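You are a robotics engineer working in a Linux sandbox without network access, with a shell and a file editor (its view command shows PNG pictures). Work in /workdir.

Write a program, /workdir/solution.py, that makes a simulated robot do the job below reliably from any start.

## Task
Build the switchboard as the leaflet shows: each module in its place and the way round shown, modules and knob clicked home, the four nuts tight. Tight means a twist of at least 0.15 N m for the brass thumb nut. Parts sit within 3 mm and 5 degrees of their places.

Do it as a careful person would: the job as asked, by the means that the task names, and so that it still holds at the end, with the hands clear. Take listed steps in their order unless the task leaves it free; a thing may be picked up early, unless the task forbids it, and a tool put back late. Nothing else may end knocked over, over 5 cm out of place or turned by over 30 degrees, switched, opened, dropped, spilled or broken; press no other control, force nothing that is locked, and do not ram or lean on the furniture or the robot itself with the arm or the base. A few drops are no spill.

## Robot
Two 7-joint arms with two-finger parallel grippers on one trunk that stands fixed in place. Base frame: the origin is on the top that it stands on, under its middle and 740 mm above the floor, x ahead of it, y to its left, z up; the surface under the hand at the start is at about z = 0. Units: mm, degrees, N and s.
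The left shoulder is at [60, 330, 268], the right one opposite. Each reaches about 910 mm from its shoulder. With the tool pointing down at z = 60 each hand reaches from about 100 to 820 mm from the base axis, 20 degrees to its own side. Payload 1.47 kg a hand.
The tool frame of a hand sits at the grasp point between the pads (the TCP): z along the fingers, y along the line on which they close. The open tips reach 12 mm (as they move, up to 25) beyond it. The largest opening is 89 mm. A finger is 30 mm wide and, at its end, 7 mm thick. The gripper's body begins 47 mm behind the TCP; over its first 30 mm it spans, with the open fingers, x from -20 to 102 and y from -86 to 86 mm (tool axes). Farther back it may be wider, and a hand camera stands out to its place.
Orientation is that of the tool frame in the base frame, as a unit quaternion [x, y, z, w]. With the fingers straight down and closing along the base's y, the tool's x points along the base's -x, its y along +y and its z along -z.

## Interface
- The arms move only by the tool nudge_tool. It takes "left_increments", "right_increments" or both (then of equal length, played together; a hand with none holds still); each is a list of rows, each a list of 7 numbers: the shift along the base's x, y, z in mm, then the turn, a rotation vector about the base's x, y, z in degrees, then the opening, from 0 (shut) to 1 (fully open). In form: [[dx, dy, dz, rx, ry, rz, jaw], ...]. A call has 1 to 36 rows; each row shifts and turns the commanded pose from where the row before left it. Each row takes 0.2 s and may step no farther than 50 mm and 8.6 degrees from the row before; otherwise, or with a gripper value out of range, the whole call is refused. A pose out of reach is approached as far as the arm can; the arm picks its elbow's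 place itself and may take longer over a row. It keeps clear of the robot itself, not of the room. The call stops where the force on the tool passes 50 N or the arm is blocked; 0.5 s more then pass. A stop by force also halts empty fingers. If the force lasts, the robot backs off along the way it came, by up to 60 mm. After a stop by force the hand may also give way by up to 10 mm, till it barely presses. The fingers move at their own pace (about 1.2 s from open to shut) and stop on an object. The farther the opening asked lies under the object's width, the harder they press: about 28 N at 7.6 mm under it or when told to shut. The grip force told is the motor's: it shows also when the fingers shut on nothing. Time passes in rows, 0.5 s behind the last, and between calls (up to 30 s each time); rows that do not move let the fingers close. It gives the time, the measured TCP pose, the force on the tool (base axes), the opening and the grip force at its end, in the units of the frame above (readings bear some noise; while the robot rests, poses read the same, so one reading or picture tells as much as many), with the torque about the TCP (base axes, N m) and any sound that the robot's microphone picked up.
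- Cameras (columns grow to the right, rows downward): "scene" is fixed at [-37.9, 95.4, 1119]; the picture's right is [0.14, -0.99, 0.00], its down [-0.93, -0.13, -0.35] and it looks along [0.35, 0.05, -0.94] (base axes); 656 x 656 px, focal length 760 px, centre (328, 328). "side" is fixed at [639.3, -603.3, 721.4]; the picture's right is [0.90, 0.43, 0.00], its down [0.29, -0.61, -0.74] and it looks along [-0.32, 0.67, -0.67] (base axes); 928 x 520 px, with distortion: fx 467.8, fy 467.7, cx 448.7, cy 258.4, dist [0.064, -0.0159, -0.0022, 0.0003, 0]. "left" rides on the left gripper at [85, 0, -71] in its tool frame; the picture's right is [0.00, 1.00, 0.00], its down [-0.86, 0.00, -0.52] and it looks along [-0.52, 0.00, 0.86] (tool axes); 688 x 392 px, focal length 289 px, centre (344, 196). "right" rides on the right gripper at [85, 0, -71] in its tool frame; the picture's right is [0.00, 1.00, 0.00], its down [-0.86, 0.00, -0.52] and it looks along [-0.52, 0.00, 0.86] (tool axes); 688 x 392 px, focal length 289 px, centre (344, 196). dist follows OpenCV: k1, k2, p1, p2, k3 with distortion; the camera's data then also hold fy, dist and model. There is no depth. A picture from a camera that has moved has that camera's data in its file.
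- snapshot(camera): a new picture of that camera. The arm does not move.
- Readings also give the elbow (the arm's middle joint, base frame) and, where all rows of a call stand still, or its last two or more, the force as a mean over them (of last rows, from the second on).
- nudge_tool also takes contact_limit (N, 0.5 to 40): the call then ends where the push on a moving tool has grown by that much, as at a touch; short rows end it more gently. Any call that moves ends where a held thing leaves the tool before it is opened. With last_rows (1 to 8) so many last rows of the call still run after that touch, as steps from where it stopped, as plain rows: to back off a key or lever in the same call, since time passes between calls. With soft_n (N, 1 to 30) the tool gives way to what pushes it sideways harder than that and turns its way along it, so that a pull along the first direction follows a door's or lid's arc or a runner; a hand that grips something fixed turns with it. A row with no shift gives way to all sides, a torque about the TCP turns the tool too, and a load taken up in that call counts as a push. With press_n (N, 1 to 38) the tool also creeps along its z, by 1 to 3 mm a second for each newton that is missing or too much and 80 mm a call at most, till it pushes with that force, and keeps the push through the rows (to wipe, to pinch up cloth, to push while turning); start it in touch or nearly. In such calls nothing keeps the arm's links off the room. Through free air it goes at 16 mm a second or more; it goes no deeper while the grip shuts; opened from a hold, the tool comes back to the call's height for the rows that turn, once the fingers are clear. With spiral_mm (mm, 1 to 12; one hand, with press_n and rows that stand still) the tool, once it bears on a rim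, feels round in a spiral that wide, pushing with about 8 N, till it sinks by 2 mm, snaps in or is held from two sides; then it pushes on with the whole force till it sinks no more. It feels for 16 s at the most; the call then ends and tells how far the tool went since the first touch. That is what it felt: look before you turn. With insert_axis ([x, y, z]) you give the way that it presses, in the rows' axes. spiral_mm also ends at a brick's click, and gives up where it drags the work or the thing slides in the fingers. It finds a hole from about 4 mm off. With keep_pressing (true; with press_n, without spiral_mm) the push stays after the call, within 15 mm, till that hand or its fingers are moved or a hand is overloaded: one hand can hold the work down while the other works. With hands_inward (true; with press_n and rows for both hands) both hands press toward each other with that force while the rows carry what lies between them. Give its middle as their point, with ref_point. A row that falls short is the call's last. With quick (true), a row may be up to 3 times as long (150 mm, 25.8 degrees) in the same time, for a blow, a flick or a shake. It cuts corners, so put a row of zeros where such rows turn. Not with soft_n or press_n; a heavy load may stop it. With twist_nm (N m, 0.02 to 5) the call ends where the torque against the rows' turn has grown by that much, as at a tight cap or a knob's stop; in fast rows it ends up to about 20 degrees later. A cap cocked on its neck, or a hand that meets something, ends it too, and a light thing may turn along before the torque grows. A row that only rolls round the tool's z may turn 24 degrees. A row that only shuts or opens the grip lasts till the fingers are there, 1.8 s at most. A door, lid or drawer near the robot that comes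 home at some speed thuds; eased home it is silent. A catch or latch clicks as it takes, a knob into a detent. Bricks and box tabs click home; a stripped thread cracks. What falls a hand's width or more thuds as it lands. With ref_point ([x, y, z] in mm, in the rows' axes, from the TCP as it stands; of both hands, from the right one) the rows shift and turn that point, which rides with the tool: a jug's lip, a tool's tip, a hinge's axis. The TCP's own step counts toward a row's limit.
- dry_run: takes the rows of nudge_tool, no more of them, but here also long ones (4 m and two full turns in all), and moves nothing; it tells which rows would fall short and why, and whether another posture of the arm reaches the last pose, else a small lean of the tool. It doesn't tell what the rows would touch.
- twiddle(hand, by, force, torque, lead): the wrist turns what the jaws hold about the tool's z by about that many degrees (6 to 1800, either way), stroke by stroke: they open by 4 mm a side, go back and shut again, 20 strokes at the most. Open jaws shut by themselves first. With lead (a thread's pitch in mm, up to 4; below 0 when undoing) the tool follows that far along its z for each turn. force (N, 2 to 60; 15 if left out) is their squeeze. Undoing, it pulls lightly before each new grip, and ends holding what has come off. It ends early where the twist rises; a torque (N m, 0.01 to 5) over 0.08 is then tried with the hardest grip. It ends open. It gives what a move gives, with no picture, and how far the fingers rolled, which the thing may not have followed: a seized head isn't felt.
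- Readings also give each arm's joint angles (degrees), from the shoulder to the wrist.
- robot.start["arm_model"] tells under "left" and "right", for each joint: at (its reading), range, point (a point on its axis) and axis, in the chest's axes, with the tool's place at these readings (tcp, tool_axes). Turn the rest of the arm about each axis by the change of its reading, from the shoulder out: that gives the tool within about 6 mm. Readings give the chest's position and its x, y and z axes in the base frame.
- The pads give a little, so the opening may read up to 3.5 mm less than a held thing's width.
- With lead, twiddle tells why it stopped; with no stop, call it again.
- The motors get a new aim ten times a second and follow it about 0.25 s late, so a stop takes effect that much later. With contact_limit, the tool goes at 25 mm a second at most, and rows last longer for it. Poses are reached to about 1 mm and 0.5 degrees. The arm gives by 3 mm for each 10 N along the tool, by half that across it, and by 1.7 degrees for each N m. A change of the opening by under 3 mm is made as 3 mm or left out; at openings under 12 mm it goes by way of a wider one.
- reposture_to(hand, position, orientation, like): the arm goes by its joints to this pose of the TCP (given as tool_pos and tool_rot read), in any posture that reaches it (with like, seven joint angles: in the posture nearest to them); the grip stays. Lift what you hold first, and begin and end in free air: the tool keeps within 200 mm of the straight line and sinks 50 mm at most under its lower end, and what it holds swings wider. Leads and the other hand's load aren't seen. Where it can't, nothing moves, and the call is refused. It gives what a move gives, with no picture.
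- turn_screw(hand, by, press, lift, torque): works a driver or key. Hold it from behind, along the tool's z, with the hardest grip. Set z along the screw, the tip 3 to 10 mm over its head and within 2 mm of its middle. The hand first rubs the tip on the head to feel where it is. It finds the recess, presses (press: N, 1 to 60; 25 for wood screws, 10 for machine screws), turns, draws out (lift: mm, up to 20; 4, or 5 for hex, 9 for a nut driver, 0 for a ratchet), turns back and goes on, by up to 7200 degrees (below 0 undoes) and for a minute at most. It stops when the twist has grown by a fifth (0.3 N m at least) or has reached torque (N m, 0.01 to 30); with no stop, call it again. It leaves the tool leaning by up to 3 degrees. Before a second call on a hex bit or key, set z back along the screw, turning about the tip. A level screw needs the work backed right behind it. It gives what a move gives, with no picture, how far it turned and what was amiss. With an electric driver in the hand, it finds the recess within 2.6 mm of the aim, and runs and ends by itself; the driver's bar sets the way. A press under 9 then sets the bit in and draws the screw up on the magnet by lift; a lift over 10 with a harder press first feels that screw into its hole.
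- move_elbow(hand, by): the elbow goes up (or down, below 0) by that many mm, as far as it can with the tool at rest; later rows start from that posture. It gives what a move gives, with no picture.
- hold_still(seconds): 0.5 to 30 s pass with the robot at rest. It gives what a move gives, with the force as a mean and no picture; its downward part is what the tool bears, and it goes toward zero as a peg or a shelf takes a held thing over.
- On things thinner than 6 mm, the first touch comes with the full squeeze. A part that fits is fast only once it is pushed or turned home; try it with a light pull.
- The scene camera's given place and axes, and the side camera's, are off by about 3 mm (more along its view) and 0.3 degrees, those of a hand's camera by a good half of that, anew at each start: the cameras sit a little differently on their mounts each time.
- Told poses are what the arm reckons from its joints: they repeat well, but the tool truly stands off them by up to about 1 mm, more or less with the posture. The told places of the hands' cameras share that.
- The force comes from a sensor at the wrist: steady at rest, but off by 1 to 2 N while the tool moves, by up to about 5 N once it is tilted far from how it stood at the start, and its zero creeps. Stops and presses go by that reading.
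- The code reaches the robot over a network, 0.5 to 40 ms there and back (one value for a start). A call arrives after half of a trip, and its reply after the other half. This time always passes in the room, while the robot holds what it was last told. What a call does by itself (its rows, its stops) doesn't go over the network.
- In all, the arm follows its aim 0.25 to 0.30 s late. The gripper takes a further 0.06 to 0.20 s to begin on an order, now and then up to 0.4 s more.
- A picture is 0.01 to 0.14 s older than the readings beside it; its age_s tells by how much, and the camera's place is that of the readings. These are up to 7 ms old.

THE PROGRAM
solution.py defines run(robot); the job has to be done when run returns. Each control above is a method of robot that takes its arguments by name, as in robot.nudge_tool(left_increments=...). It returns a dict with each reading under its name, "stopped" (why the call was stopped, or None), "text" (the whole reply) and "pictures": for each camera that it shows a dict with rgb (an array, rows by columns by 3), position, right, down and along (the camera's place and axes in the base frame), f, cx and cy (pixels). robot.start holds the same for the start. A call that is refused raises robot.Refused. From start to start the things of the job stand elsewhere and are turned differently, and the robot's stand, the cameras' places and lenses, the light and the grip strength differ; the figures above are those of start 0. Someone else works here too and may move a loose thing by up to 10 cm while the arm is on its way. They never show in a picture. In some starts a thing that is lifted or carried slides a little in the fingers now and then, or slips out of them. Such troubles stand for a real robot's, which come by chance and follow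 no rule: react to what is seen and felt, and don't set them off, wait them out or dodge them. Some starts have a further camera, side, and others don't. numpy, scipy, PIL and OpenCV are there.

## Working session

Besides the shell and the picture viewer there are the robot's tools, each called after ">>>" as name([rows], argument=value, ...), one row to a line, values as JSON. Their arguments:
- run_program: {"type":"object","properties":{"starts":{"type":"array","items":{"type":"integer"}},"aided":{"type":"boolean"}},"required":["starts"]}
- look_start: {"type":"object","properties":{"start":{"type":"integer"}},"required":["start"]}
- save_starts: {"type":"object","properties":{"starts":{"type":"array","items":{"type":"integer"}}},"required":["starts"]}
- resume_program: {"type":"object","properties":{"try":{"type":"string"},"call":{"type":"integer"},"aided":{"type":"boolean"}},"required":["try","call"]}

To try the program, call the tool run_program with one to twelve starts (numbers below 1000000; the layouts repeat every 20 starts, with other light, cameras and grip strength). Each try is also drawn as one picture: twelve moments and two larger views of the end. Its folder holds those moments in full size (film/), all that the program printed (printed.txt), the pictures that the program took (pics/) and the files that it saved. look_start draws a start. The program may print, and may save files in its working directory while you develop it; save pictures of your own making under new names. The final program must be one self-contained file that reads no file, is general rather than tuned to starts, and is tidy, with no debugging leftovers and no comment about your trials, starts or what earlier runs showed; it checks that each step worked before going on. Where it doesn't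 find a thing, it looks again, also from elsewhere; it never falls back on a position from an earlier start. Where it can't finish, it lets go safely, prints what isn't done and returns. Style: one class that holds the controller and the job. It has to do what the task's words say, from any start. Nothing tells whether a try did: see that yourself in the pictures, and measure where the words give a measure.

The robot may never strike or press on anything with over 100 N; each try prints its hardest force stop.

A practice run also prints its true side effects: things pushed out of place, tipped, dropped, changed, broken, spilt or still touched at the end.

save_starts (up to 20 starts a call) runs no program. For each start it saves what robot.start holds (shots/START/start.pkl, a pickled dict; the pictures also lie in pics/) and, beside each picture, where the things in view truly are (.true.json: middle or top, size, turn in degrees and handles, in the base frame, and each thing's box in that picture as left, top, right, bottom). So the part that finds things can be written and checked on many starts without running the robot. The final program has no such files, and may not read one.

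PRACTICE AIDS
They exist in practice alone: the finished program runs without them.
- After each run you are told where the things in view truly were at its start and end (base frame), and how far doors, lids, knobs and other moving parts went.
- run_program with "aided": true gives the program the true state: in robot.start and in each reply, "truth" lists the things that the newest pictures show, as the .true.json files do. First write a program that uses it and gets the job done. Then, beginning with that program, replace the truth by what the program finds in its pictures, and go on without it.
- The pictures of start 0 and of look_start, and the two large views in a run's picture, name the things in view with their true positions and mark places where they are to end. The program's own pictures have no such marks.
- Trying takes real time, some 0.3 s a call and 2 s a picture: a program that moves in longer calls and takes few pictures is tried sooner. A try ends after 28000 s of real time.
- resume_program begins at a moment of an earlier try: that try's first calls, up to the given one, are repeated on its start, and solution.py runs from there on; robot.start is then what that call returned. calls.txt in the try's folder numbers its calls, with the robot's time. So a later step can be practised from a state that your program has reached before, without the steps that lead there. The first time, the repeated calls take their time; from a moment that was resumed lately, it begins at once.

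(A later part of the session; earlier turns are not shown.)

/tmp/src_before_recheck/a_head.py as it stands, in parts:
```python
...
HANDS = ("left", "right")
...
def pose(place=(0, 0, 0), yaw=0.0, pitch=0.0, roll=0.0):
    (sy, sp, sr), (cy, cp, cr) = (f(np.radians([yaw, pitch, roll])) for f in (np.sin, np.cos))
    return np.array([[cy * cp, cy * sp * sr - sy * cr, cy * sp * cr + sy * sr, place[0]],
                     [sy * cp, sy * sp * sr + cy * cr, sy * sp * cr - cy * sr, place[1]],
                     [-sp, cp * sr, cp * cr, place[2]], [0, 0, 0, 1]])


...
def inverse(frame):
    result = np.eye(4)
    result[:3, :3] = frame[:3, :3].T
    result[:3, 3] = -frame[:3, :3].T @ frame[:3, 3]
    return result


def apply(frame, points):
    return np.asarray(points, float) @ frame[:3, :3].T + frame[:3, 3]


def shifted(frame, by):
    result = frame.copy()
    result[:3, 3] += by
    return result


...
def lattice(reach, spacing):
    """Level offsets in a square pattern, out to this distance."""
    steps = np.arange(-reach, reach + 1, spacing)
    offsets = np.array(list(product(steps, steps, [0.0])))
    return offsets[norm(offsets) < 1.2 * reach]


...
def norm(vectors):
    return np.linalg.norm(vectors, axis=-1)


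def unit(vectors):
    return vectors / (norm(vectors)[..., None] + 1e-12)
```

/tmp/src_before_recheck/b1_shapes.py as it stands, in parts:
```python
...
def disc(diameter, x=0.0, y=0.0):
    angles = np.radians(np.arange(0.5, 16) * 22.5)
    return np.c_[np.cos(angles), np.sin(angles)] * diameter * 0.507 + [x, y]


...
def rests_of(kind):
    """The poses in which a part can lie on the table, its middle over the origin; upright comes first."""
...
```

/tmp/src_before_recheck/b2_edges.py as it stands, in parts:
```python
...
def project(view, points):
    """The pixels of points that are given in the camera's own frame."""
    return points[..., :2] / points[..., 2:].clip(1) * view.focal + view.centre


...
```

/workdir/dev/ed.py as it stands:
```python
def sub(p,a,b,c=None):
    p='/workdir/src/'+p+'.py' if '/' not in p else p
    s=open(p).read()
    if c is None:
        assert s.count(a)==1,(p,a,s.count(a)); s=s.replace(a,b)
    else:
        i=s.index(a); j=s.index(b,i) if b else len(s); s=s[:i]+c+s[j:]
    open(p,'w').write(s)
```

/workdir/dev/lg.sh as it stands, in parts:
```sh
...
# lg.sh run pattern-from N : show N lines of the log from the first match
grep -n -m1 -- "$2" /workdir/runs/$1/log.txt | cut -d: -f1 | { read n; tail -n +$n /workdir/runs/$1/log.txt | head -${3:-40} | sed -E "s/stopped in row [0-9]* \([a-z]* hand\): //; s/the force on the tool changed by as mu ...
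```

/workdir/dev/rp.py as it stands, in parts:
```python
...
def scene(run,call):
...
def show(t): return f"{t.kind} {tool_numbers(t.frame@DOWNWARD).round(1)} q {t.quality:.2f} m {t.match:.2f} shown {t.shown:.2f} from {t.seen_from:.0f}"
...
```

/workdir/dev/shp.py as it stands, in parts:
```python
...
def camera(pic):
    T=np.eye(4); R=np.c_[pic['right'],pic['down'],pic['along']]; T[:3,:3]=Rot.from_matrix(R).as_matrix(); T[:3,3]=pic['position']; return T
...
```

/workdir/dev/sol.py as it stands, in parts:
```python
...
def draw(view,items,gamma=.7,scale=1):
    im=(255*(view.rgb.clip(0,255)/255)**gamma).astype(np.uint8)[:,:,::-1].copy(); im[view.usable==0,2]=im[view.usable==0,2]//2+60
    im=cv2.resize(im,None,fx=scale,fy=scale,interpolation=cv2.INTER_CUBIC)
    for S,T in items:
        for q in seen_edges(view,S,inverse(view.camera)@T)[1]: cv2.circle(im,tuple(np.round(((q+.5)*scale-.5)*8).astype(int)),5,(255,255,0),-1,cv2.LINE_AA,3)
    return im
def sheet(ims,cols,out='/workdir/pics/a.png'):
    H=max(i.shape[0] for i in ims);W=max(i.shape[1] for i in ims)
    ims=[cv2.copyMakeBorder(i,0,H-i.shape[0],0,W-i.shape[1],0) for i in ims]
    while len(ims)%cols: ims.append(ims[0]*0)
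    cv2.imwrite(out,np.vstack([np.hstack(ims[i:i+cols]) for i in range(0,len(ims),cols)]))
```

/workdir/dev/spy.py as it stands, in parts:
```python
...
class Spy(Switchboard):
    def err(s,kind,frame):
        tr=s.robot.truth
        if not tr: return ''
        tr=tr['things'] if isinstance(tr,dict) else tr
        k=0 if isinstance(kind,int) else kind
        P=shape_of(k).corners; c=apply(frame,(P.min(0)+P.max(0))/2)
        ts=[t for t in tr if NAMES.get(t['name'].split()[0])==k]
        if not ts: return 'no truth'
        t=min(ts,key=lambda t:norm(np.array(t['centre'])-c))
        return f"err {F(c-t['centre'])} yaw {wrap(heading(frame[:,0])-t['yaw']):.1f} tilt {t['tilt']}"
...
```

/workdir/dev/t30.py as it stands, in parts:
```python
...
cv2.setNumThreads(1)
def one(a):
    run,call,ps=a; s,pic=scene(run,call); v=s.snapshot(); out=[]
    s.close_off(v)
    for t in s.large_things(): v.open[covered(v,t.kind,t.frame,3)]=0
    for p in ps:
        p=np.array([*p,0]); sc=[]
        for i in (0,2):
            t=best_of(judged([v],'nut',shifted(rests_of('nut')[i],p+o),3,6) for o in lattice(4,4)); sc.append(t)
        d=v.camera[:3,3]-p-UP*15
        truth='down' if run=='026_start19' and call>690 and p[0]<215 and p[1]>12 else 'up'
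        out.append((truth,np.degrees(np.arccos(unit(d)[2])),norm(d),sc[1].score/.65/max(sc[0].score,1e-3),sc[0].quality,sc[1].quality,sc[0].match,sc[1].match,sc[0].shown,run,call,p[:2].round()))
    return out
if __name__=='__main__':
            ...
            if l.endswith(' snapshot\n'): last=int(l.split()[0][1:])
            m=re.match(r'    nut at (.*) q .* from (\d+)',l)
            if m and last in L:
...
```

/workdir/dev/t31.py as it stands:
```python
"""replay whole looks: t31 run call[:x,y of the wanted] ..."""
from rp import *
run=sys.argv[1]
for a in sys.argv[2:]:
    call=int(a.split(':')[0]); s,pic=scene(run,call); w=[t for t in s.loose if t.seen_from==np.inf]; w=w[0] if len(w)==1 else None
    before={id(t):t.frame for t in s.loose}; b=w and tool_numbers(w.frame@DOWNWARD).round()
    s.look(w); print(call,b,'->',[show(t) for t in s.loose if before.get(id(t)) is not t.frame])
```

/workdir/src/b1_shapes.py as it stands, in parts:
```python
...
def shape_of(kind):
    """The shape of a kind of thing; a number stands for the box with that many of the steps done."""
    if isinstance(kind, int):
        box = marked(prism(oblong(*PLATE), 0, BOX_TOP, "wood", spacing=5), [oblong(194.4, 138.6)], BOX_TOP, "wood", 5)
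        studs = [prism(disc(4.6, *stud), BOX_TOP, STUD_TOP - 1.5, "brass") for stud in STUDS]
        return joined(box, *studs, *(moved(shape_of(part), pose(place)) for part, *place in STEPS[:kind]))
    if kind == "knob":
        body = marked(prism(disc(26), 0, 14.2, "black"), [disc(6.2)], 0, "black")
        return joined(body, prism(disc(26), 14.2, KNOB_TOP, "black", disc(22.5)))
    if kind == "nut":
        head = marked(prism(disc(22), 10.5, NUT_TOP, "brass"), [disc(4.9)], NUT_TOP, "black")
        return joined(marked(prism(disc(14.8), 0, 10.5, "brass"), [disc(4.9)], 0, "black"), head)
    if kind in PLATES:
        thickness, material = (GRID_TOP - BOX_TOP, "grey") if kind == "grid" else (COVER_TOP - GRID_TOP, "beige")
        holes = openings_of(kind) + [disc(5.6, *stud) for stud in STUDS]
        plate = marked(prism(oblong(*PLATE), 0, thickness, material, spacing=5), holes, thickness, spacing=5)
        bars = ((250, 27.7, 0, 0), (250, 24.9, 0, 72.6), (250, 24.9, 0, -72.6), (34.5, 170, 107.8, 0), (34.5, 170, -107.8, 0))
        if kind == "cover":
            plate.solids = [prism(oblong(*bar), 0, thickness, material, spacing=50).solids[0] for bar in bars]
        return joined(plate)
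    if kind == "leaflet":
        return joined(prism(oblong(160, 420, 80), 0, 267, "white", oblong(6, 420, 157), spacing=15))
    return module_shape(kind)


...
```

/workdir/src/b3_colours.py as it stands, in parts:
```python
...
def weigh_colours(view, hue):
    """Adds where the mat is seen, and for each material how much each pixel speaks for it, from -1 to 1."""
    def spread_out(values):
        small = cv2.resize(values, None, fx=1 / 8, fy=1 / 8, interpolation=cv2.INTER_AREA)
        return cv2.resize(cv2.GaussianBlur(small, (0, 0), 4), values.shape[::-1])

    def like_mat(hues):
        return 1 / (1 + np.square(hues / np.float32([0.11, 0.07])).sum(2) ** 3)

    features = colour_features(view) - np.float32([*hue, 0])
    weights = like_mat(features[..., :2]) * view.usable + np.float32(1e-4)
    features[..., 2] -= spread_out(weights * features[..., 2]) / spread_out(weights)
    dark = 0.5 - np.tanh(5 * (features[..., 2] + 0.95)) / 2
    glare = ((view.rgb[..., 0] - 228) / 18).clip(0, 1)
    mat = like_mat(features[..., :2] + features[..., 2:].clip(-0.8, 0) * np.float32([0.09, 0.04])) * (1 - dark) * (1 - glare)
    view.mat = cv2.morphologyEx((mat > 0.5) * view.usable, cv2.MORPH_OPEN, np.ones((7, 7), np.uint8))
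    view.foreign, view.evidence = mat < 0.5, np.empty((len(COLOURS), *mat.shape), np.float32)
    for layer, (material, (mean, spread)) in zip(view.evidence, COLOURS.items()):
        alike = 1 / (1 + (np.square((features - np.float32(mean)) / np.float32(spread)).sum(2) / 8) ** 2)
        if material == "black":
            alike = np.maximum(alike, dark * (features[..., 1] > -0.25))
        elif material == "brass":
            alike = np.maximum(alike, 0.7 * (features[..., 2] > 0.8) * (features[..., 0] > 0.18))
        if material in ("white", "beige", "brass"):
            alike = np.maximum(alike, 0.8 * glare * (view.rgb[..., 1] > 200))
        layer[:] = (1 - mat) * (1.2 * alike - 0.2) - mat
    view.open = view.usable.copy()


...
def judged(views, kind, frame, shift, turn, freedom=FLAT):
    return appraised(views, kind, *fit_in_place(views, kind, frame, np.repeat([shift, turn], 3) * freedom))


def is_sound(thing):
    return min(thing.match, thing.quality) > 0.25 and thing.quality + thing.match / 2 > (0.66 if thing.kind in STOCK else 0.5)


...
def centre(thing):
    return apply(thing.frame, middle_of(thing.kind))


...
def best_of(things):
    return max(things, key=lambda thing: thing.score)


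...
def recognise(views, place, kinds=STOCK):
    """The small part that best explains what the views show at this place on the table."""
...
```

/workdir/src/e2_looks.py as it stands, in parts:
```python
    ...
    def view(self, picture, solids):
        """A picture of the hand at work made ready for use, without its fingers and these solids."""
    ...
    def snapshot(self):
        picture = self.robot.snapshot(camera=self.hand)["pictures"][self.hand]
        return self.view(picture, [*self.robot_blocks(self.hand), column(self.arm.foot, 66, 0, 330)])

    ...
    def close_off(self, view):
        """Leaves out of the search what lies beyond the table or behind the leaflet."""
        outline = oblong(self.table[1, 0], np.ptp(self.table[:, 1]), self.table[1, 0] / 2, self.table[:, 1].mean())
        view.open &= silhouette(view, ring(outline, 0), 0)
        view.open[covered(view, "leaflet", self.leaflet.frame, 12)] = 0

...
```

```bash
cd /workdir; for r in 027_start4 027_start29; do echo == $r; grep -n -v "repos\|snapshot\|rocker at\|socket at\|fan at\|lamp at\|charger at\|breaker at\|grid at\|cover at\|^    0 at" runs/$r/log.txt | sed -n '/OVERTURN/,$p' | sed -E "s/stopped in row [0-9]* \([a-z]* hand\): //; s/the force on the tool changed by as much.*/TOUCH/; s/ nudge//; s/ F [-0-9. ]+ T [-0-9. ]+ w / w /; s/\{'contact_limit': ([0-9.]+)\}/cl\1/; s/ +$//; s/-0\.0/0/g; s/\.0\b//g; s/ no truth//" | grep -v "^[0-9]*:  #.* g 0\(\.[0-9]\)\?\( cl[0-9]\)\?$" | grep -v "^[0-9]*:  #.* g 2[0-9.]*\( cl8\)\?$" | uniq -f2 | cut -c1-125 | head -70; done
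```

```text
== 027_start4
56:OVERTURN nut 1
57:  move right cost 0.34 put from 548 -393 28 -79 60 0 to 567 -394 31 30 -30 -0
64:    nut at 500.1 -281.7 0 34.6 0 0 q 0.64 m 0.84 from 258
65:    nut at 544.4 -372.9 0 38.7 0 0 q 0.52 m 0.58 from 220
74:    nut at 501 -280.5 0 35.4 0 0 q 0.56 m 0.60 from 214
75:    grip 0.5 -0.1 0.1 0 0.1 0 part z -13.4 -0.1 31.8
78:  #46 109s r 567.3 -394.5 31.4 30 -29.9 -0.1 w 21.6 g 27.5 cl3 TOUCH
82:OVERTURN nut 0
83:SETBACK RuntimeError('no move')
84:OVERTURN nut 0
85:SETBACK RuntimeError('no move')
86:OVERTURN nut 0
87:SETBACK RuntimeError('no move')
88:OVERTURN nut 0
89:SETBACK RuntimeError('no move')
90:OVERTURN nut 0
91:SETBACK RuntimeError('no move')
92:OVERTURN nut 0
93:SETBACK RuntimeError('no move')
94:PICTURES nut 580 -386.9 10.9
102:    nut at 589.8 -383.5 10.9 118.6 30 -90 q 0.63 m 0.75 from 219
105:    nut at 590.2 -383.3 10.9 119.1 30 -90 q 0.52 m 0.74 from 218
110:    nut at 589.7 -383.2 10.9 119.1 30 -90 q 0.52 m 0.77 from 189
113:    nut at 589.7 -383.7 10.9 121.5 30 -90 q 0.53 m 0.74 from 185
117:    nut at 500.3 -282.6 0 37.2 0 0 q 0.64 m 0.81 from 220
118:    nut at 589.7 -383.6 10.9 118.3 30 -90 q 0.48 m 0.75 from 186
119:RIGHT nut 0
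120:  move right cost 3.18 put from 565 -397 31 28 -30 0 to 578 -410 28 -90 60 0
123:    nut at 500.9 -280.6 0 40.2 0 0 q 0.61 m 0.59 from 215
124:    nut at 590.1 -382.5 10.9 119.2 30 -90 q 0.59 m 0.57 from 183
129:SETBACK RuntimeError("the fingers didn't close on the nut")
131:RIGHT nut 0
132:  move right cost 3.83 put from 566 -396 31 29 -30 0 to 579 -409 28 -90 60 0
135:    nut at 500.9 -280.7 0 41.6 0 0 q 0.60 m 0.61 from 214
136:    gone nut 590.1 -382.5 10.9
137:SETBACK RuntimeError("the nut wasn't seen where it lay")
138:  inspect nut 579 -389 11
142:    nut at 391 -179.8 0 -158.2 0 0 q 0.62 m 0.76 from 368
146:    nut at 581.3 -317.2 10.9 87.4 -90 0 q 0.60 m 0.77 from 269
147:RIGHT nut 0
148:  move right cost 2.38 put from 580 -345 31 87 -30 0 to 580 -407 28 -90 60 0
153:    nut at 500 -280.7 0 41.7 0 0 q 0.65 m 0.60 from 229
154:    nut at 580.5 -315.6 10.9 85.8 -90 0 q 0.61 m 0.32 from 183
164:    grip -1.3 -0.5 0.2 0.1 0.3 0.1 part z -15.2 -0.5 31.9
167:  #88 200s r 580.6 -406.8 29.3 -89.8 59.9 0.5 w 21.6 g 27.9 cl3 TOUCH
171:RIGHT nut 1
174:    nut at 579.7 -387.6 0 -89.9 0 0 q 0.47 m 0.88 from 205
175:OVERTURN knob 1
176:  move right cost 0.06 put from 464 34 27 -73 60 0 to 431 17 30 60 -30 0
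186:    knob at 458.4 50.2 0 170.8 0 0 q 0.73 m 0.82 from 217 err -1.6 -0.8 0 yaw -10.2 tilt 0
197:    grip 0 0 0.3 -0.1 0 0 part z -14.6 0 28.7 err -0.9 0.6 -0.3 yaw 0.1 tilt 90
200:  #108 236s r 430.3 17.1 30.7 60.1 -30.2 -0.2 w 26 g 27.7 cl3 TOUCH
204:OVERTURN knob 0
205:  move right cost 0.19 put from 449 50 27 -120 -30 0 to 447 21 27 -60 60 -0
209:    nut at 415.3 -64 0 -179.8 0 0 q 0.71 m 0.59 from 258
210:    knob at 438.5 40.4 12.9 -30.8 30 90 q 0.71 m 0.88 from 166 err -0.6 -2.5 -0.1 yaw 0.2 tilt 90
217:    grip 1.4 -1.3 2.4 0.1 0.3 0.2 part z -0.8 -1.3 20.4 err -1.5 -1.3 -1.5 yaw 38.8 tilt 180
220:  #122 260s r 449.9 19.2 26.8 -59.4 59.8 1 w 25.6 g 27.6 cl3
224:PICTURES knob 440 33.1 8
232:    knob at 440.9 31.7 16 62 0 -180 q 0.62 m 0.88 from 212 err -0.1 -2.3 -1 yaw 41 tilt 180
236:    nut at 389 -179.9 0 -157.6 0 0 q 0.63 m 0.71 from 293
237:    knob at 440.2 32.6 16 63.3 0 -180 q 0.59 m 0.89 from 213 err -0.8 -1.4 -1 yaw 42.3 tilt 180
240:    nut at 415.3 -61.7 0 179.6 0 0 q 0.49 m 0.94 from 194
241:    knob at 440.5 32.2 16 62.7 0 -180 q 0.53 m 0.85 from 185 err -0.5 -1.8 -1 yaw 41.7 tilt 180
245:    knob at 440.6 32.1 16 62.9 0 -180 q 0.53 m 0.94 from 185 err -0.4 -1.9 -1 yaw 41.9 tilt 180
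248:    knob at 440.2 32 16 61.7 0 -180 q 0.49 m 0.89 from 185 err -0.8 -2 -1 yaw 40.7 tilt 180
249:RIGHT knob -1
250:  move right cost 4.38 put from 447 21 27 -60 60 -0 to 449 17 27 120 -30 0
252:Traceback (most recent call last):
253:  File "solution.py", line 1997, in run
== 027_start29
70:OVERTURN nut 1
71:  move left cost 0.09 put from 422 -337 28 76 60 0 to 425 -325 31 -0 -30 0
77:    gone nut 417.6 -356.9 0
78:SETBACK RuntimeError("the nut wasn't seen where it lay")
79:  inspect nut 418 -357 13
87:    nut at 418.5 -357.4 0 -0.7 0 0 q 0.54 m 0.63 from 286
88:OVERTURN nut 1
89:  move right cost 0.09 put from 419 -337 28 89 60 0 to 427 -333 31 30 -30 0
97:    nut at 417.7 -357.5 0 -0.5 0 0 q 0.48 m 0.64 from 221
108:    grip -1 0.7 -0.1 0 0 0 part z -15 0.7 31.6
111:  #64 152s r 426.6 -333.4 30.7 30 -29.9 0 w 21.8 g 27.7 cl3 TOUCH
115:OVERTURN nut 0
116:  move right cost 0.26 put from 456 -316 25 -150 -30 0 to 440 -320 27 -90 60 -0
120:    nut at 448.2 -317.6 10.9 -60.3 0 90 q 0.58 m 0.61 from 161
128:    nut at 405.7 25.9 0 -179.3 0 0 q 0.67 m 0.62 from 428
129:    grip 4.3 -0.6 4.4 0.1 0 0 part z 7.3 -0.6 19.4
132:  #78 176s r 440.9 -325.5 27.2 -89.8 59.9 0.3 w 21.1 g 27.9 cl3
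136:PICTURES nut 440 -305.3 9
144:    nut at 439.7 -305.8 22 -0.2 0 -180 q 0.49 m 0.71 from 207
148:    nut at 440 -305.5 22 -0.5 0 -180 q 0.49 m 0.72 from 206
151:    nut at 439.7 -305.4 22 -1.5 0 -180 q 0.57 m 0.68 from 180
156:    nut at 440.1 -305.8 22 -2 0 -180 q 0.57 m 0.55 from 180
159:    nut at 440 -306 22 -2.7 0 -180 q 0.59 m 0.75 from 180
160:RIGHT nut -1
161:  move right cost 4.65 put from 439 -320 27 -93 60 -0 to 440 -323 25 90 -30 0
164:    nut at 440.1 -307.2 0 -156.7 0 0 q 0.69 m 0.59 from 219
165:SETBACK RuntimeError('the nut lies otherwise than it seemed')
166:RIGHT nut 1
171:    nut at 439.8 -306.1 22 -176 0 180 q 0.57 m 0.70 from 185
172:RIGHT nut -1
173:  move right cost 4.57 put from 441 -321 27 -86 60 0 to 440 -323 25 90 -30 0
176:    nut at 440.2 -307 0 -174.7 0 0 q 0.69 m 0.59 from 219
177:SETBACK RuntimeError('the nut lies otherwise than it seemed')
178:RIGHT nut 1
183:    nut at 440.1 -305.9 22 -123.5 0 180 q 0.56 m 0.63 from 184
184:RIGHT nut -1
185:  move right cost 4.64 put from 439 -320 27 -93 60 -0 to 440 -324 25 90 -30 -0
188:    nut at 440.1 -307 0 12.8 0 0 q 0.70 m 0.61 from 219
189:SETBACK RuntimeError('the nut lies otherwise than it seemed')
190:RIGHT nut 1
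194:    nut at 439.5 -305.8 22 20.4 0 180 q 0.52 m 0.60 from 186
195:RIGHT nut -1
196:  move right cost 4.76 put from 437 -320 27 -100 60 -0 to 440 -323 25 90 -30 0
199:    nut at 440.2 -307.5 0 27.1 0 0 q 0.69 m 0.60 from 219
200:SETBACK RuntimeError('the nut lies otherwise than it seemed')
201:OVERTURN knob 1
202:  move right cost 0.21 put from 411 287 27 -72 60 0 to 424 365 30 30 -30 0
210:    knob at 406.6 307.3 0 -164.3 0 0 q 0.71 m 0.79 from 221 err -0.4 -0.7 0 yaw -75.3 tilt 0
221:    grip -0.7 0.3 0.4 -0.1 0.3 -0.1 part z -15.4 0.3 28.8 err 1.3 0.5 0.1 yaw -0.1 tilt 90
224:  #124 296s r 422.8 364.1 30.1 29.9 -30.4 -0.3 w 25.9 g 28.4 cl3
228:OVERTURN knob 0
229:  move left cost 0.42 put from 460 378 25 -134 -26 -34 to 433 362 27 -120 60 -0
236:    nut at 402.2 175.1 0 -13.4 0 0 q 0.78 m 0.57 from 318
237:    nut at 453.3 148.3 0 24 0 0 q 0.80 m 0.57 from 319
238:    knob at 448.5 376.8 12.9 -61.5 0 90 q 0.63 m 0.88 from 162 err 1.5 -2 -0.1 yaw -11.5 tilt 87
243:SETBACK RuntimeError("the fingers didn't close on the knob")
245:OVERTURN knob 0
246:  move left cost 0.20 put from 462 376 25 -135 -26 -34 to 433 362 27 -120 60 -0
250:    knob at 445.2 379.8 12.9 -61.4 0 90 q 0.74 m 0.88 from 163 err 1.2 -2 -0.1 yaw -0.4 tilt 90
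255:SETBACK RuntimeError("the fingers didn't close on the knob")
257:OVERTURN knob 0
258:  move left cost 0.20 put from 455 385 27 -151 -30 0 to 433 362 27 -120 60 -0
264:    knob at 438.8 383.2 12.9 -54.3 0 90 q 0.77 m 0.91 from 168 err -0.7 -2.4 -0.1 yaw 179.7 tilt 90
265:SETBACK RuntimeError('the knob lies otherwise than it seemed')
266:OVERTURN knob 0
267:  move left cost 0.20 put from 452 384 25 -128 -26 -34 to 433 362 27 -120 60 -0
271:    knob at 441.6 384.3 12.9 -53.9 0 90 q 0.74 m 0.87 from 161 err 2.1 -1.4 -0.1 yaw -179.9 tilt 90
276:SETBACK RuntimeError("the fingers didn't close on the knob")
278:OVERTURN knob 0
279:  move left cost 0.20 put from 450 391 27 -144 -30 0 to 433 362 27 -120 60 -0
```

```bash
cd /workdir; f(){ sed -E "s/stopped in row [0-9]* \([a-z]* hand\): //; s/the force on the tool changed by as much.*/TOUCH/; s/ nudge//; s/ T [-0-9. ]+ w / w /; s/\{'contact_limit': ([0-9.]+)\}/cl\1/; s/ +$//; s/-0\.0/0/g; s/\.0\b//g; s/ no truth//" | cut -c1-130; }; sed -n '78,81p;121,129p' runs/027_start4/log.txt | f; echo; sed -n '238,243p;250,255p;271,276p' runs/027_start29/log.txt | f; grep -n -B1 "knob at.*180 *$\|knob at.*tilt 180" runs/027_start4/log.txt runs/027_start24/log.txt | grep -o "start[0-9]*/log.txt.[0-9]*.*#[0-9]* snapshot"; grep -n "snapshot" runs/027_start29/log.txt | sed -n '15,32p' | tr '\n' ' '; grep "snapshot" runs/027_start4/log.txt | tail -18 | tr '\n' ' ';  grep "snapshot" runs/027_start24/log.txt | tail -12 | tr '\n' ' '; grep -n "PICTURES\|knob at" runs/027_start24/log.txt | tail -8 | f
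```

```text
  #46 109s r 567.3 -394.5 31.4 30 -29.9 -0.1 F 0.3 0.1 0.3 w 21.6 g 27.5 cl3 TOUCH
  #47 110s r 567.3 -394.5 31.4 30.1 -29.8 -0.2 F 0.6 0.2 0 w 21.6 g 28.2
  #48 111s r 567.4 -394.2 31.3 29.9 -30 0 F 0.5 0 0.1 w 34.9 g 0.1
  #49 112s r 567.2 -394.1 111.4 29.9 -29.9 0.1 F 0.8 -0.2 -0.1 w 34.9 g 0.2
  #65 156s repos r 564.9 -396.9 111.5 28.4 -30.1 -0.1 F 0.5 -0.1 -0.4 w 34.9 g 0.2
  #66 snapshot
    nut at 500.9 -280.6 0 40.2 0 0 q 0.61 m 0.59 from 215
    nut at 590.1 -382.5 10.9 119.2 30 -90 q 0.59 m 0.57 from 183
  #67 158s r 565.4 -395.6 71 29.1 -29.9 0.2 F 0.7 0.2 -0.2 w 34.9 g 0.1
  #68 160s r 565.6 -396.3 31.3 29.1 -29.9 0.2 F 0.5 -0.1 0 w 34.9 g 0.1 cl6
  #69 162s r 565.6 -396.3 31.3 29.1 -29.9 0.2 F 0.3 -0.1 -0.1 w 0 g 23.3
  #70 163s r 565.6 -396.3 31.3 29.1 -29.9 0.2 F 0.4 0 0 w 34.9 g 0.1
SETBACK RuntimeError("the fingers didn't close on the nut")

    knob at 448.5 376.8 12.9 -61.5 0 90 q 0.63 m 0.88 from 162 err 1.5 -2 -0.1 yaw -11.5 tilt 87
  #133 310s l 461.5 375.6 76.5 -135.4 -25.7 -33.9 F -0.1 0.5 -0.3 w 39.2 g 0.2
  #134 313s l 462 375.3 37.4 -135.4 -25.8 -33.8 F -0.8 -0.3 1.9 w 38.9 g 0.1 cl6
  #135 314s l 461.6 376.2 36.5 -135.4 -25.7 -33.9 F -0.3 0.4 -0.3 w 21.1 g 27.9
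  #136 315s l 461.7 375.8 37.2 -135.4 -25.7 -33.9 F -0.3 1.1 0.5 w 38.9 g 0
SETBACK RuntimeError("the fingers didn't close on the knob")
    knob at 445.2 379.8 12.9 -61.4 0 90 q 0.74 m 0.88 from 163 err 1.2 -2 -0.1 yaw -0.4 tilt 90
  #140 320s l 458 378.7 76.7 -135.4 -25.7 -33.9 F -0.2 0.5 -0.1 w 39.2 g 0
  #141 323s l 458.2 378.3 36.8 -135.5 -25.9 -33.8 F -1.4 -0.6 2.7 w 38.9 g 0.1 cl6
  #142 324s l 461.5 378.5 40.7 -135.6 -25.4 -33.5 F 2.5 0 8.7 w 0 g 21.7
  #143 326s l 461.5 378.5 40.7 -135.4 -25.5 -33.6 F -0.2 0.3 -0.3 w 38.9 g 0
SETBACK RuntimeError("the fingers didn't close on the knob")
    knob at 441.6 384.3 12.9 -53.9 0 90 q 0.74 m 0.87 from 161 err 2.1 -1.4 -0.1 yaw -179.9 tilt 90
  #149 336s l 454.7 385.5 76.9 -128.1 -25.6 -33.7 F -0.2 0.1 -0.4 w 38.9 g 0
  #150 338s l 454.3 384.5 37.3 -128.1 -25.6 -33.7 F -0.7 -0.4 2 w 38.9 g 0.1 cl6
  #151 340s l 454.3 384.8 36.9 -128 -25.6 -33.6 F 0 0.3 -0.6 w 21.5 g 28.1
  #152 341s l 454.3 384.9 37.3 -128 -25.6 -33.6 F -0.7 0.8 0.8 w 39.2 g 0.1
SETBACK RuntimeError("the fingers didn't close on the knob")
start4/log.txt-247-  #139 snapshot
33:  #33 snapshot 35:  #35 snapshot 37:  #37 snapshot 39:  #39 snapshot 42:  #42 snapshot 45:  #45 snapshot 74:  #48 snapshot 82:  #51 snapshot 92:  #54 snapshot 104:  #61 snapshot 118:  #69 snapshot 126:  #75 snapshot 138:  #83 snapshot 140:  #85 snapshot 142:  #87 snapshot 146:  #89 snapshot 150:  #91 snapshot 153:  #93 snapshot   #64 snapshot   #66 snapshot   #73 snapshot   #75 snapshot   #77 snapshot   #85 snapshot   #93 snapshot   #97 snapshot   #105 snapshot   #113 snapshot   #119 snapshot   #127 snapshot   #129 snapshot   #131 snapshot   #133 snapshot   #135 snapshot   #137 snapshot   #139 snapshot   #106 snapshot   #110 snapshot   #118 snapshot   #126 snapshot   #133 snapshot   #141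 snapshot   #143 snapshot   #145 snapshot   #147 snapshot   #149 snapshot   #151 snapshot   #153 snapshot 207:    knob at 460 52.5 0 -9.4 0 0 q 0.76 m 0.84 from 217 err 0 0.5 0 yaw 168.6 tilt 0
230:    knob at 435 45.2 12.9 -179.6 -30 -90 q 0.57 m 0.81 from 164 err 0.1 1.2 -0.1 yaw -179.6 tilt 87
245:PICTURES knob 440 36.7 8
253:    knob at 440.6 37.1 16 -119.5 0 180 q 0.66 m 0.89 from 212 err 0.6 1.1 0 yaw -151.5 tilt 178
258:    knob at 440 37 16 -121.6 0 180 q 0.64 m 0.90 from 212 err 0 1 0 yaw -153.6 tilt 178
262:    knob at 440.4 37.1 16 -123.3 0 180 q 0.61 m 0.84 from 185 err 0.4 1.1 0 yaw -155.3 tilt 178
266:    knob at 439.5 36.6 0 -132.6 0 0 q 0.49 m 0.95 from 199 err -0.5 0.6 0 yaw -164.6 tilt 178
270:    knob at 440 36.3 0 -131.2 0 0 q 0.38 m 0.94 from 199 err 0 0.3 0 yaw -163.2 tilt 178
```

```bash
cd /workdir/dev; cat > t32.py <<'EOF'
from rp import *
ims=[]
for a in sys.argv[1:]:
    run,call,x,y=a.split(','); call=int(call)
    s,pic=scene('027_start'+run,call); v=s.snapshot(); p=np.array([float(x),float(y),10.])
    px=project(v,apply(inverse(v.camera),p)); s.close_off(v); t=recognise([v],p); d=v.camera[:3,3]-p
    print(run,call,f'angle {np.degrees(np.arccos(unit(d)[2])):.0f}',show(t), is_sound(t))
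    im=draw(v,[],scale=4,gamma=.55); ims.append(cv2.getRectSubPix(im,(300,260),tuple(map(float,px*4))))
sheet(ims,4)
EOF
python t32.py 4,66,580,-388 4,73,580,-388 29,48,418,-357 29,91,440,-306 29,93,440,-306 4,127,440,32 4,129,440,32 4,131,440,32 4,135,440,32 4,137,440,32 4,139,440,32 24,141,440,37 24,145,440,37 24,149,440,37 24,151,440,37 24,153,440,37; grep -n -A3 "RIGHT nut -1" ../runs/027_start29/log.txt | grep "#" | cut -c1-60
```

```text
4 66 angle 47 nut [ 590.  -382.3   10.9   29.6  -90.     0. ] q 0.60 m 0.57 shown 1.00 from 183 True
4 73 angle 46 knob [ 605.6 -396.5   12.9  -59.1  -90.     0. ] q 0.01 m -1.00 shown 1.00 from 186 False
29 48 angle 11 rocker [ 437.6 -356.9   18.2 -105.4    0.    78.3] q 0.21 m 0.20 shown 0.98 from 203 False
29 91 angle 27 nut [ 439.7 -305.5   22.   -13.2    0.   180. ] q 0.58 m 0.68 shown 1.00 from 180 True
29 93 angle 27 nut [ 440.1 -305.9   22.  -134.2    0.   180. ] q 0.58 m 0.55 shown 1.00 from 180 True
4 127 angle 13 knob [441.3  31.4   0.  135.1  -0.    0. ] q 0.52 m 0.90 shown 1.00 from 286 True
4 129 angle 12 knob [440.1  32.2  16.  -10.9   0.  180. ] q 0.55 m 0.89 shown 1.00 from 270 True
4 131 angle 16 knob [440.9  31.7  16.  -16.    0.  180. ] q 0.62 m 0.88 shown 1.00 from 212 True
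4 135 angle 26 knob [440.  33.   0. -12.  -0.   0.] q 0.47 m 0.86 shown 1.00 from 199 True
4 137 angle 26 knob [439.7  32.    0.   62.6  -0.    0. ] q 0.46 m 0.94 shown 1.00 from 199 True
4 139 angle 26 knob [ 440.2   31.9   16.  -166.4    0.   180. ] q 0.49 m 0.89 shown 1.00 from 185 True
24 141 angle 13 knob [440.3  36.9  16.  -22.5   0.  180. ] q 0.66 m 0.90 shown 1.00 from 270 True
24 145 angle 16 knob [440.5  37.1  16.  179.    0.  180. ] q 0.66 m 0.89 shown 1.00 from 212 True
24 149 angle 26 knob [ 439.8   37.9    0.  -172.1   -0.     0. ] q 0.51 m 0.88 shown 1.00 from 200 True
24 151 angle 26 knob [439.5  36.6   0.   44.7  -0.    0. ] q 0.50 m 0.95 shown 1.00 from 199 True
24 153 angle 26 knob [ 440.4   37.    16.  -158.8    0.   180. ] q 0.49 m 0.93 shown 1.00 from 185 True
162-  #96 226s repos r 439.6 -320.1 106.7 -92.5 59.8 0.1 F -
163-  #97 snapshot
174-  #100 238s repos r 441.0 -320.0 107.4 -85.8 59.9 -0.0 F
175-  #101 snapshot
186-  #104 252s repos r 439.7 -320.7 107.1 -93.4 59.9 0.1 F 
187-  #105 snapshot
197-  #108 271s repos r 436.5 -320.1 106.9 -99.3 60.1 0.2 F 
198-  #109 snapshot
```

View /workdir/pics/a.png

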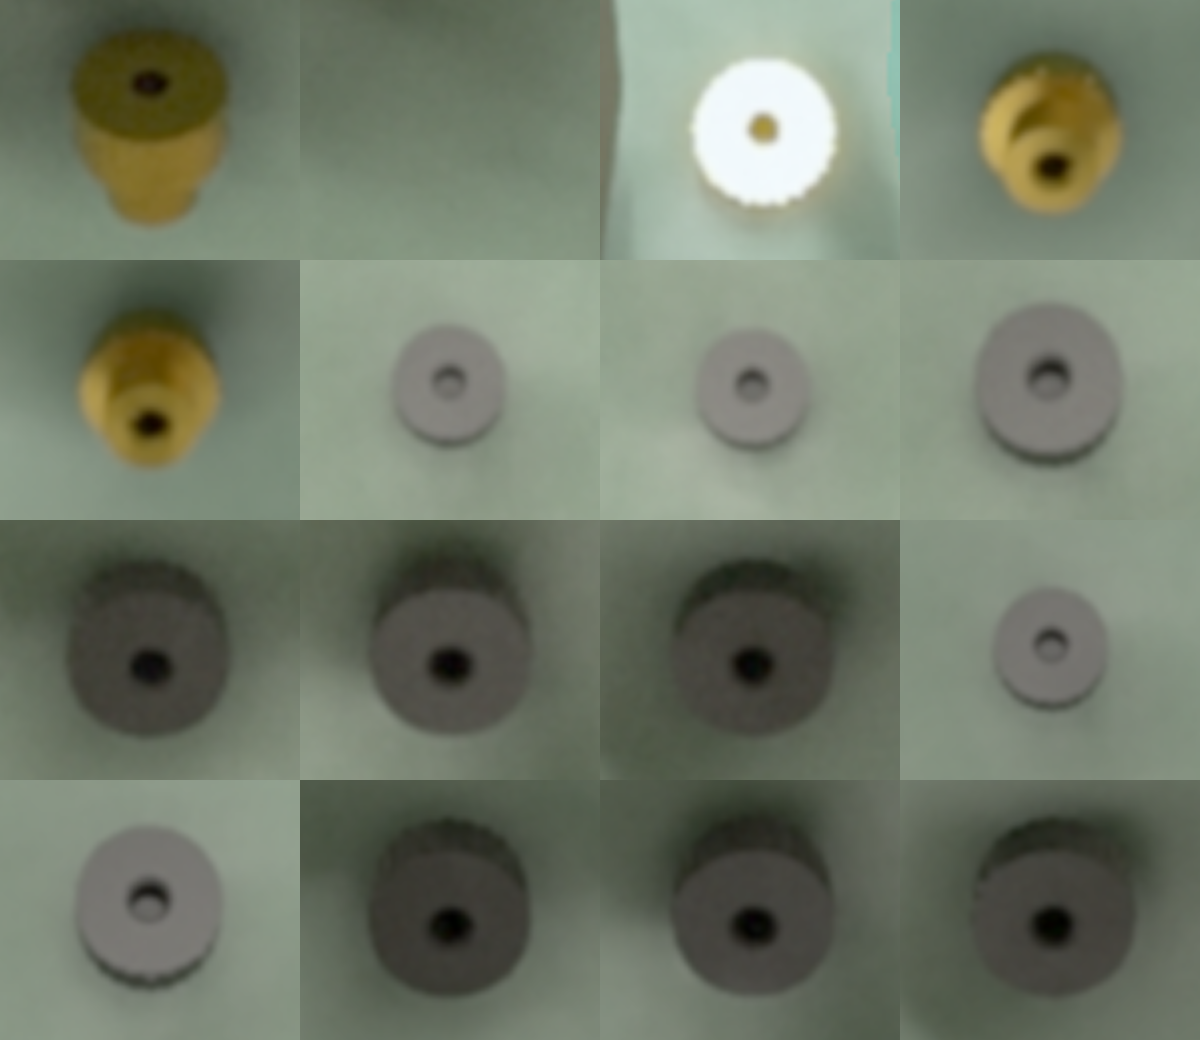

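```bash
cd /workdir/dev; python - <<'EOF'
from rp import *
s,pic=scene('027_start29',48); v=s.snapshot(); px=project(v,apply(inverse(v.camera),[418,-357,22.])).astype(int)
print(pic['rgb'][px[1],px[0]-16:px[0]-4].tolist(), pic['rgb'].reshape(-1,3).max(0), v.evidence[:,px[1],px[0]-9].round(2), s.arm.hue)
for c in (97,101,105,109):
    s,pic=scene('027_start29',c); v=s.snapshot(); p=np.array([440,-306,0.])
    print(c,[(round(t.quality,2),round(t.match,2),round(t.score)) for t in (best_of(judged([v],'nut',shifted(rests_of('nut')[i],p+o),3,6) for o in lattice(4,4)) for i in (0,2))],unit(v.camera[:3,3]-p)[2])
import glob
mx=[]
for d in glob.glob('/workdir/runs/02[3-7]*'):
    for h in HANDS:
        fs=glob.glob(d+f'/pics/*_{h}.png')[:25]
        if fs: mx.append((d[-11:],h[0],*np.max([cv2.blur(np.array(Image.open(f).convert('RGB')),(3,3)).reshape(-1,3).max(0) for f in fs],0).tolist()))
print(sorted(mx,key=lambda m:m[2])[:8]); print(sorted(mx,key=lambda m:m[3])[:3])
EOF
sed -i "s/for i in (0,2):/for i in (0,2):/; s/'nut'/KIND/g; s/r'    nut at (/r'    '+KIND+r' at (/; s/^def one(a):/KIND=os.environ['KIND']\ndef one(a):/; s/sc\[1\].score\/.65\/max(sc\[0\].score,1e-3)/sc[1].match*sc[1].pixels*sc[1].quality**2\/max(sc[0].score,1e-3)/" t30.py
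python - <<'EOF'
from ed import sub
sub('./t30.py',"else 'up'\n","else 'up'\n        if run[:3]=='027': truth='down' if (KIND=='knob' and call>{'4':125,'24':139,'29':999}[run[9:]]) or (KIND=='nut' and run[9:]=='29' and call>80 and norm(p[:2]-(440,-306))<9) else 'up'\n")
EOF
KIND=knob OMP_NUM_THREADS=1 python t30.py ../runs/02[4-7]*
```

```text
[[126, 144, 115], [126, 142, 114], [154, 169, 144], [217, 231, 216], [234, 247, 242], [234, 246, 247], [231, 244, 248], [231, 244, 249], [232, 245, 251], [231, 244, 250], [230, 243, 249], [230, 243, 250]] [246 255 254] [ 0.14  0.27  0.57 -0.05  0.11 -0.04 -0.02  0.05 -0.04] [-0.07  0.24]
97 [(0.68, np.float64(0.58), 282), (0.43, np.float64(0.62), 194)] 0.9898528611736684
101 [(0.7, np.float64(0.59), 296), (0.39, np.float64(0.62), 162)] 0.9898818984057656
105 [(0.7, np.float64(0.59), 296), (0.4, np.float64(0.65), 179)] 0.9893789516539593
109 [(0.68, np.float64(0.6), 292), (0.46, np.float64(0.65), 230)] 0.9890077030150302
[('025_start19', 'r', 246, 223, 212), ('/025_start3', 'r', 246, 254, 253), ('027_start29', 'l', 249, 255, 255), ('/023_start3', 'r', 251, 255, 255), ('/023_start3', 'l', 252, 243, 241), ('/024_start5', 'l', 255, 255, 255), ('/024_start5', 'r', 255, 255, 255), ('025_start12', 'l', 255, 255, 255)]
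[('025_start19', 'r', 246, 223, 212), ('/023_start3', 'l', 252, 243, 241), ('/023_start4', 'r', 255, 250, 237)]
up 0 10 1 [0.63, 0.63, 0.63, 0.63, 0.63, 0.63] ('026_start19', 296, array([449., -35.]))
up 10 18 6 [0.61, 0.61, 0.65, 1.95, 1.95, 1.98] ('027_start29', 175, array([441., 377.]))
up 18 28 27 [0.6, 0.61, 0.82, 1.48, 2.03, 2.25] ('027_start29', 181, array([440., 375.]))
up 28 40 17 [0.49, 0.6, 0.74, 1.01, 1.03, 2.82] ('027_start29', 177, array([435., 377.]))
up 40 90 21 [0.5, 0.57, 0.7, 0.85, 1.22, 1.55] ('025_start12', 492, array([529., 399.]))
down 10 18 4 [1.53, 1.53, 1.6, 1.69, 1.69, 1.83] ('027_start24', 145, array([441.,  37.]))
down 18 28 6 [1.15, 1.15, 1.38, 1.74, 1.74, 1.95] ('027_start24', 151, array([440.,  37.]))
```

```bash
cd /workdir/dev; python - <<'EOF'
from ed import sub
sub('b1_shapes','[disc(6.2)], 0, "black")','[disc(6.2)], 0, "black", spacing=0.3)')
sub('b3_colours','glare = ((view.rgb[..., 0] - 228) / 18)','glare = ((view.rgb[..., ::2].max(2) - 228) / 18)')
sub('./t30.py',"'29':999}","'29':172}")
EOF
KIND=knob OMP_NUM_THREADS=1 python t30.py ../runs/02[4-7]*; python t32.py 29,48,418,-357 29,175,441,377 29,177,441,377 29,181,441,377
```

```text
up 0 10 1 [0.23, 0.23, 0.23, 0.23, 0.23, 0.23] ('026_start19', 296, array([449., -35.]))
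up 10 18 4 [0.31, 0.31, 0.32, 0.33, 0.33, 0.33] ('027_start4', 97, array([458.,  50.]))
up 18 28 25 [0.27, 0.31, 0.44, 0.64, 0.79, 1.08] ('025_start12', 670, array([525., 401.]))
up 28 40 16 [0.22, 0.26, 0.39, 0.42, 0.53, 0.54] ('025_start12', 166, array([523., 398.]))
up 40 90 21 [0.27, 0.3, 0.38, 0.45, 0.74, 0.85] ('025_start12', 492, array([529., 399.]))
down 10 18 6 [1.26, 1.26, 1.52, 1.71, 1.71, 1.73] ('027_start24', 145, array([441.,  37.]))
down 18 28 8 [1.19, 1.19, 1.77, 2.18, 2.18, 2.44] ('027_start24', 151, array([440.,  37.]))
down 28 40 1 [3.09, 3.09, 3.09, 3.09, 3.09, 3.09] ('027_start29', 177, array([435., 377.]))
29 48 angle 11 rocker [ 392.8 -352.3   18.2   84.9   -0.    78.3] q 0.16 m 0.36 shown 0.85 from 205 False
29 175 angle 17 knob [ 441.4  376.8   16.  -151.9    0.   180. ] q 0.63 m 0.87 shown 1.00 from 213 True
29 177 angle 27 knob [435.5 377.3  16.   -9.7   0.  180. ] q 0.66 m 0.88 shown 1.00 from 187 True
29 181 angle 26 knob [440.  375.3  16.   -6.2   0.  180. ] q 0.66 m 0.93 shown 1.00 from 185 True
```

```bash
cd /workdir/dev; python - <<'EOF'
from ed import sub
sub('b3_colours','''else 1.8 if kind == "nut" else 0.65),''','''else {"nut": 1.8, "knob": 1}.get(kind, 0.65)),''')
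sub('b3_colours','''but for those of a nut, which then has many faint edges.''','''but for those of the round parts, which then show more edges, some of them faint.''')
sub('e2_looks','''            return other if other.score > 1.3 * found.score else found
''','''            # From straight above, a nut in shadow looks upright either way up.
            unclear = other.kind == thing.kind == "nut" and unit(views[0].camera[:3, 3] - centre(thing))[2] > 0.975
            return other if other.score > (2.5 if unclear else 1.3) * found.score else found
''')
EOF
python t31.py 027_start29 48 97 101 105 109 | cut -c1-250; python - <<'EOF'
from rp import *
s,pic=scene('027_start29',48); v=s.snapshot(); px=project(v,apply(inverse(v.camera),[418,-357,22.])).astype(int)
print(v.evidence[:,px[1],px[0]-9].round(2)); t=judged([v],'nut',pose((418,-357,0)),3,6); print(show(t),t.score)
im=np.hstack([pic['rgb'][:,:,::-1],np.repeat(v.foreign[...,None]*200,3,2).astype(np.uint8)]); cv2.imwrite('/workdir/pics/a.png',im)
EOF
```

```text
48 [ 418. -357.    0.  136.   -0.    0.] -> ['cover [ 273.4 -287.3   14.    89.4   -0.     0. ] q 0.63 m 0.83 shown 0.22 from 256', 'rocker [ 493.9 -390.7    9.   145.3  -83.7    0. ] q 0.64 m 0.74 shown 1.00 from 230', 'nut [ 416.4 -354.9    0.   13
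97 None -> ['nut [ 440.1 -305.6   22.     0.9    0.  -180. ] q 0.44 m 0.61 shown 1.00 from 197']
101 None -> ['nut [ 440.5 -305.3   22.  -173.5    0.   180. ] q 0.39 m 0.62 shown 1.00 from 198']
105 None -> ['nut [ 440.  -305.3   22.  -125.4    0.   180. ] q 0.41 m 0.64 shown 1.00 from 198']
109 None -> ['nut [ 440.3 -305.8   22.    19.9    0.   180. ] q 0.46 m 0.63 shown 1.00 from 197']
[ 0.14  0.76  0.57 -0.05  0.11 -0.04  0.76  0.05  0.76]
nut [ 416.4 -354.9    0.    -1.5   -0.     0. ] q 0.53 m 0.57 shown 1.00 from 220 158.78471393186936
```

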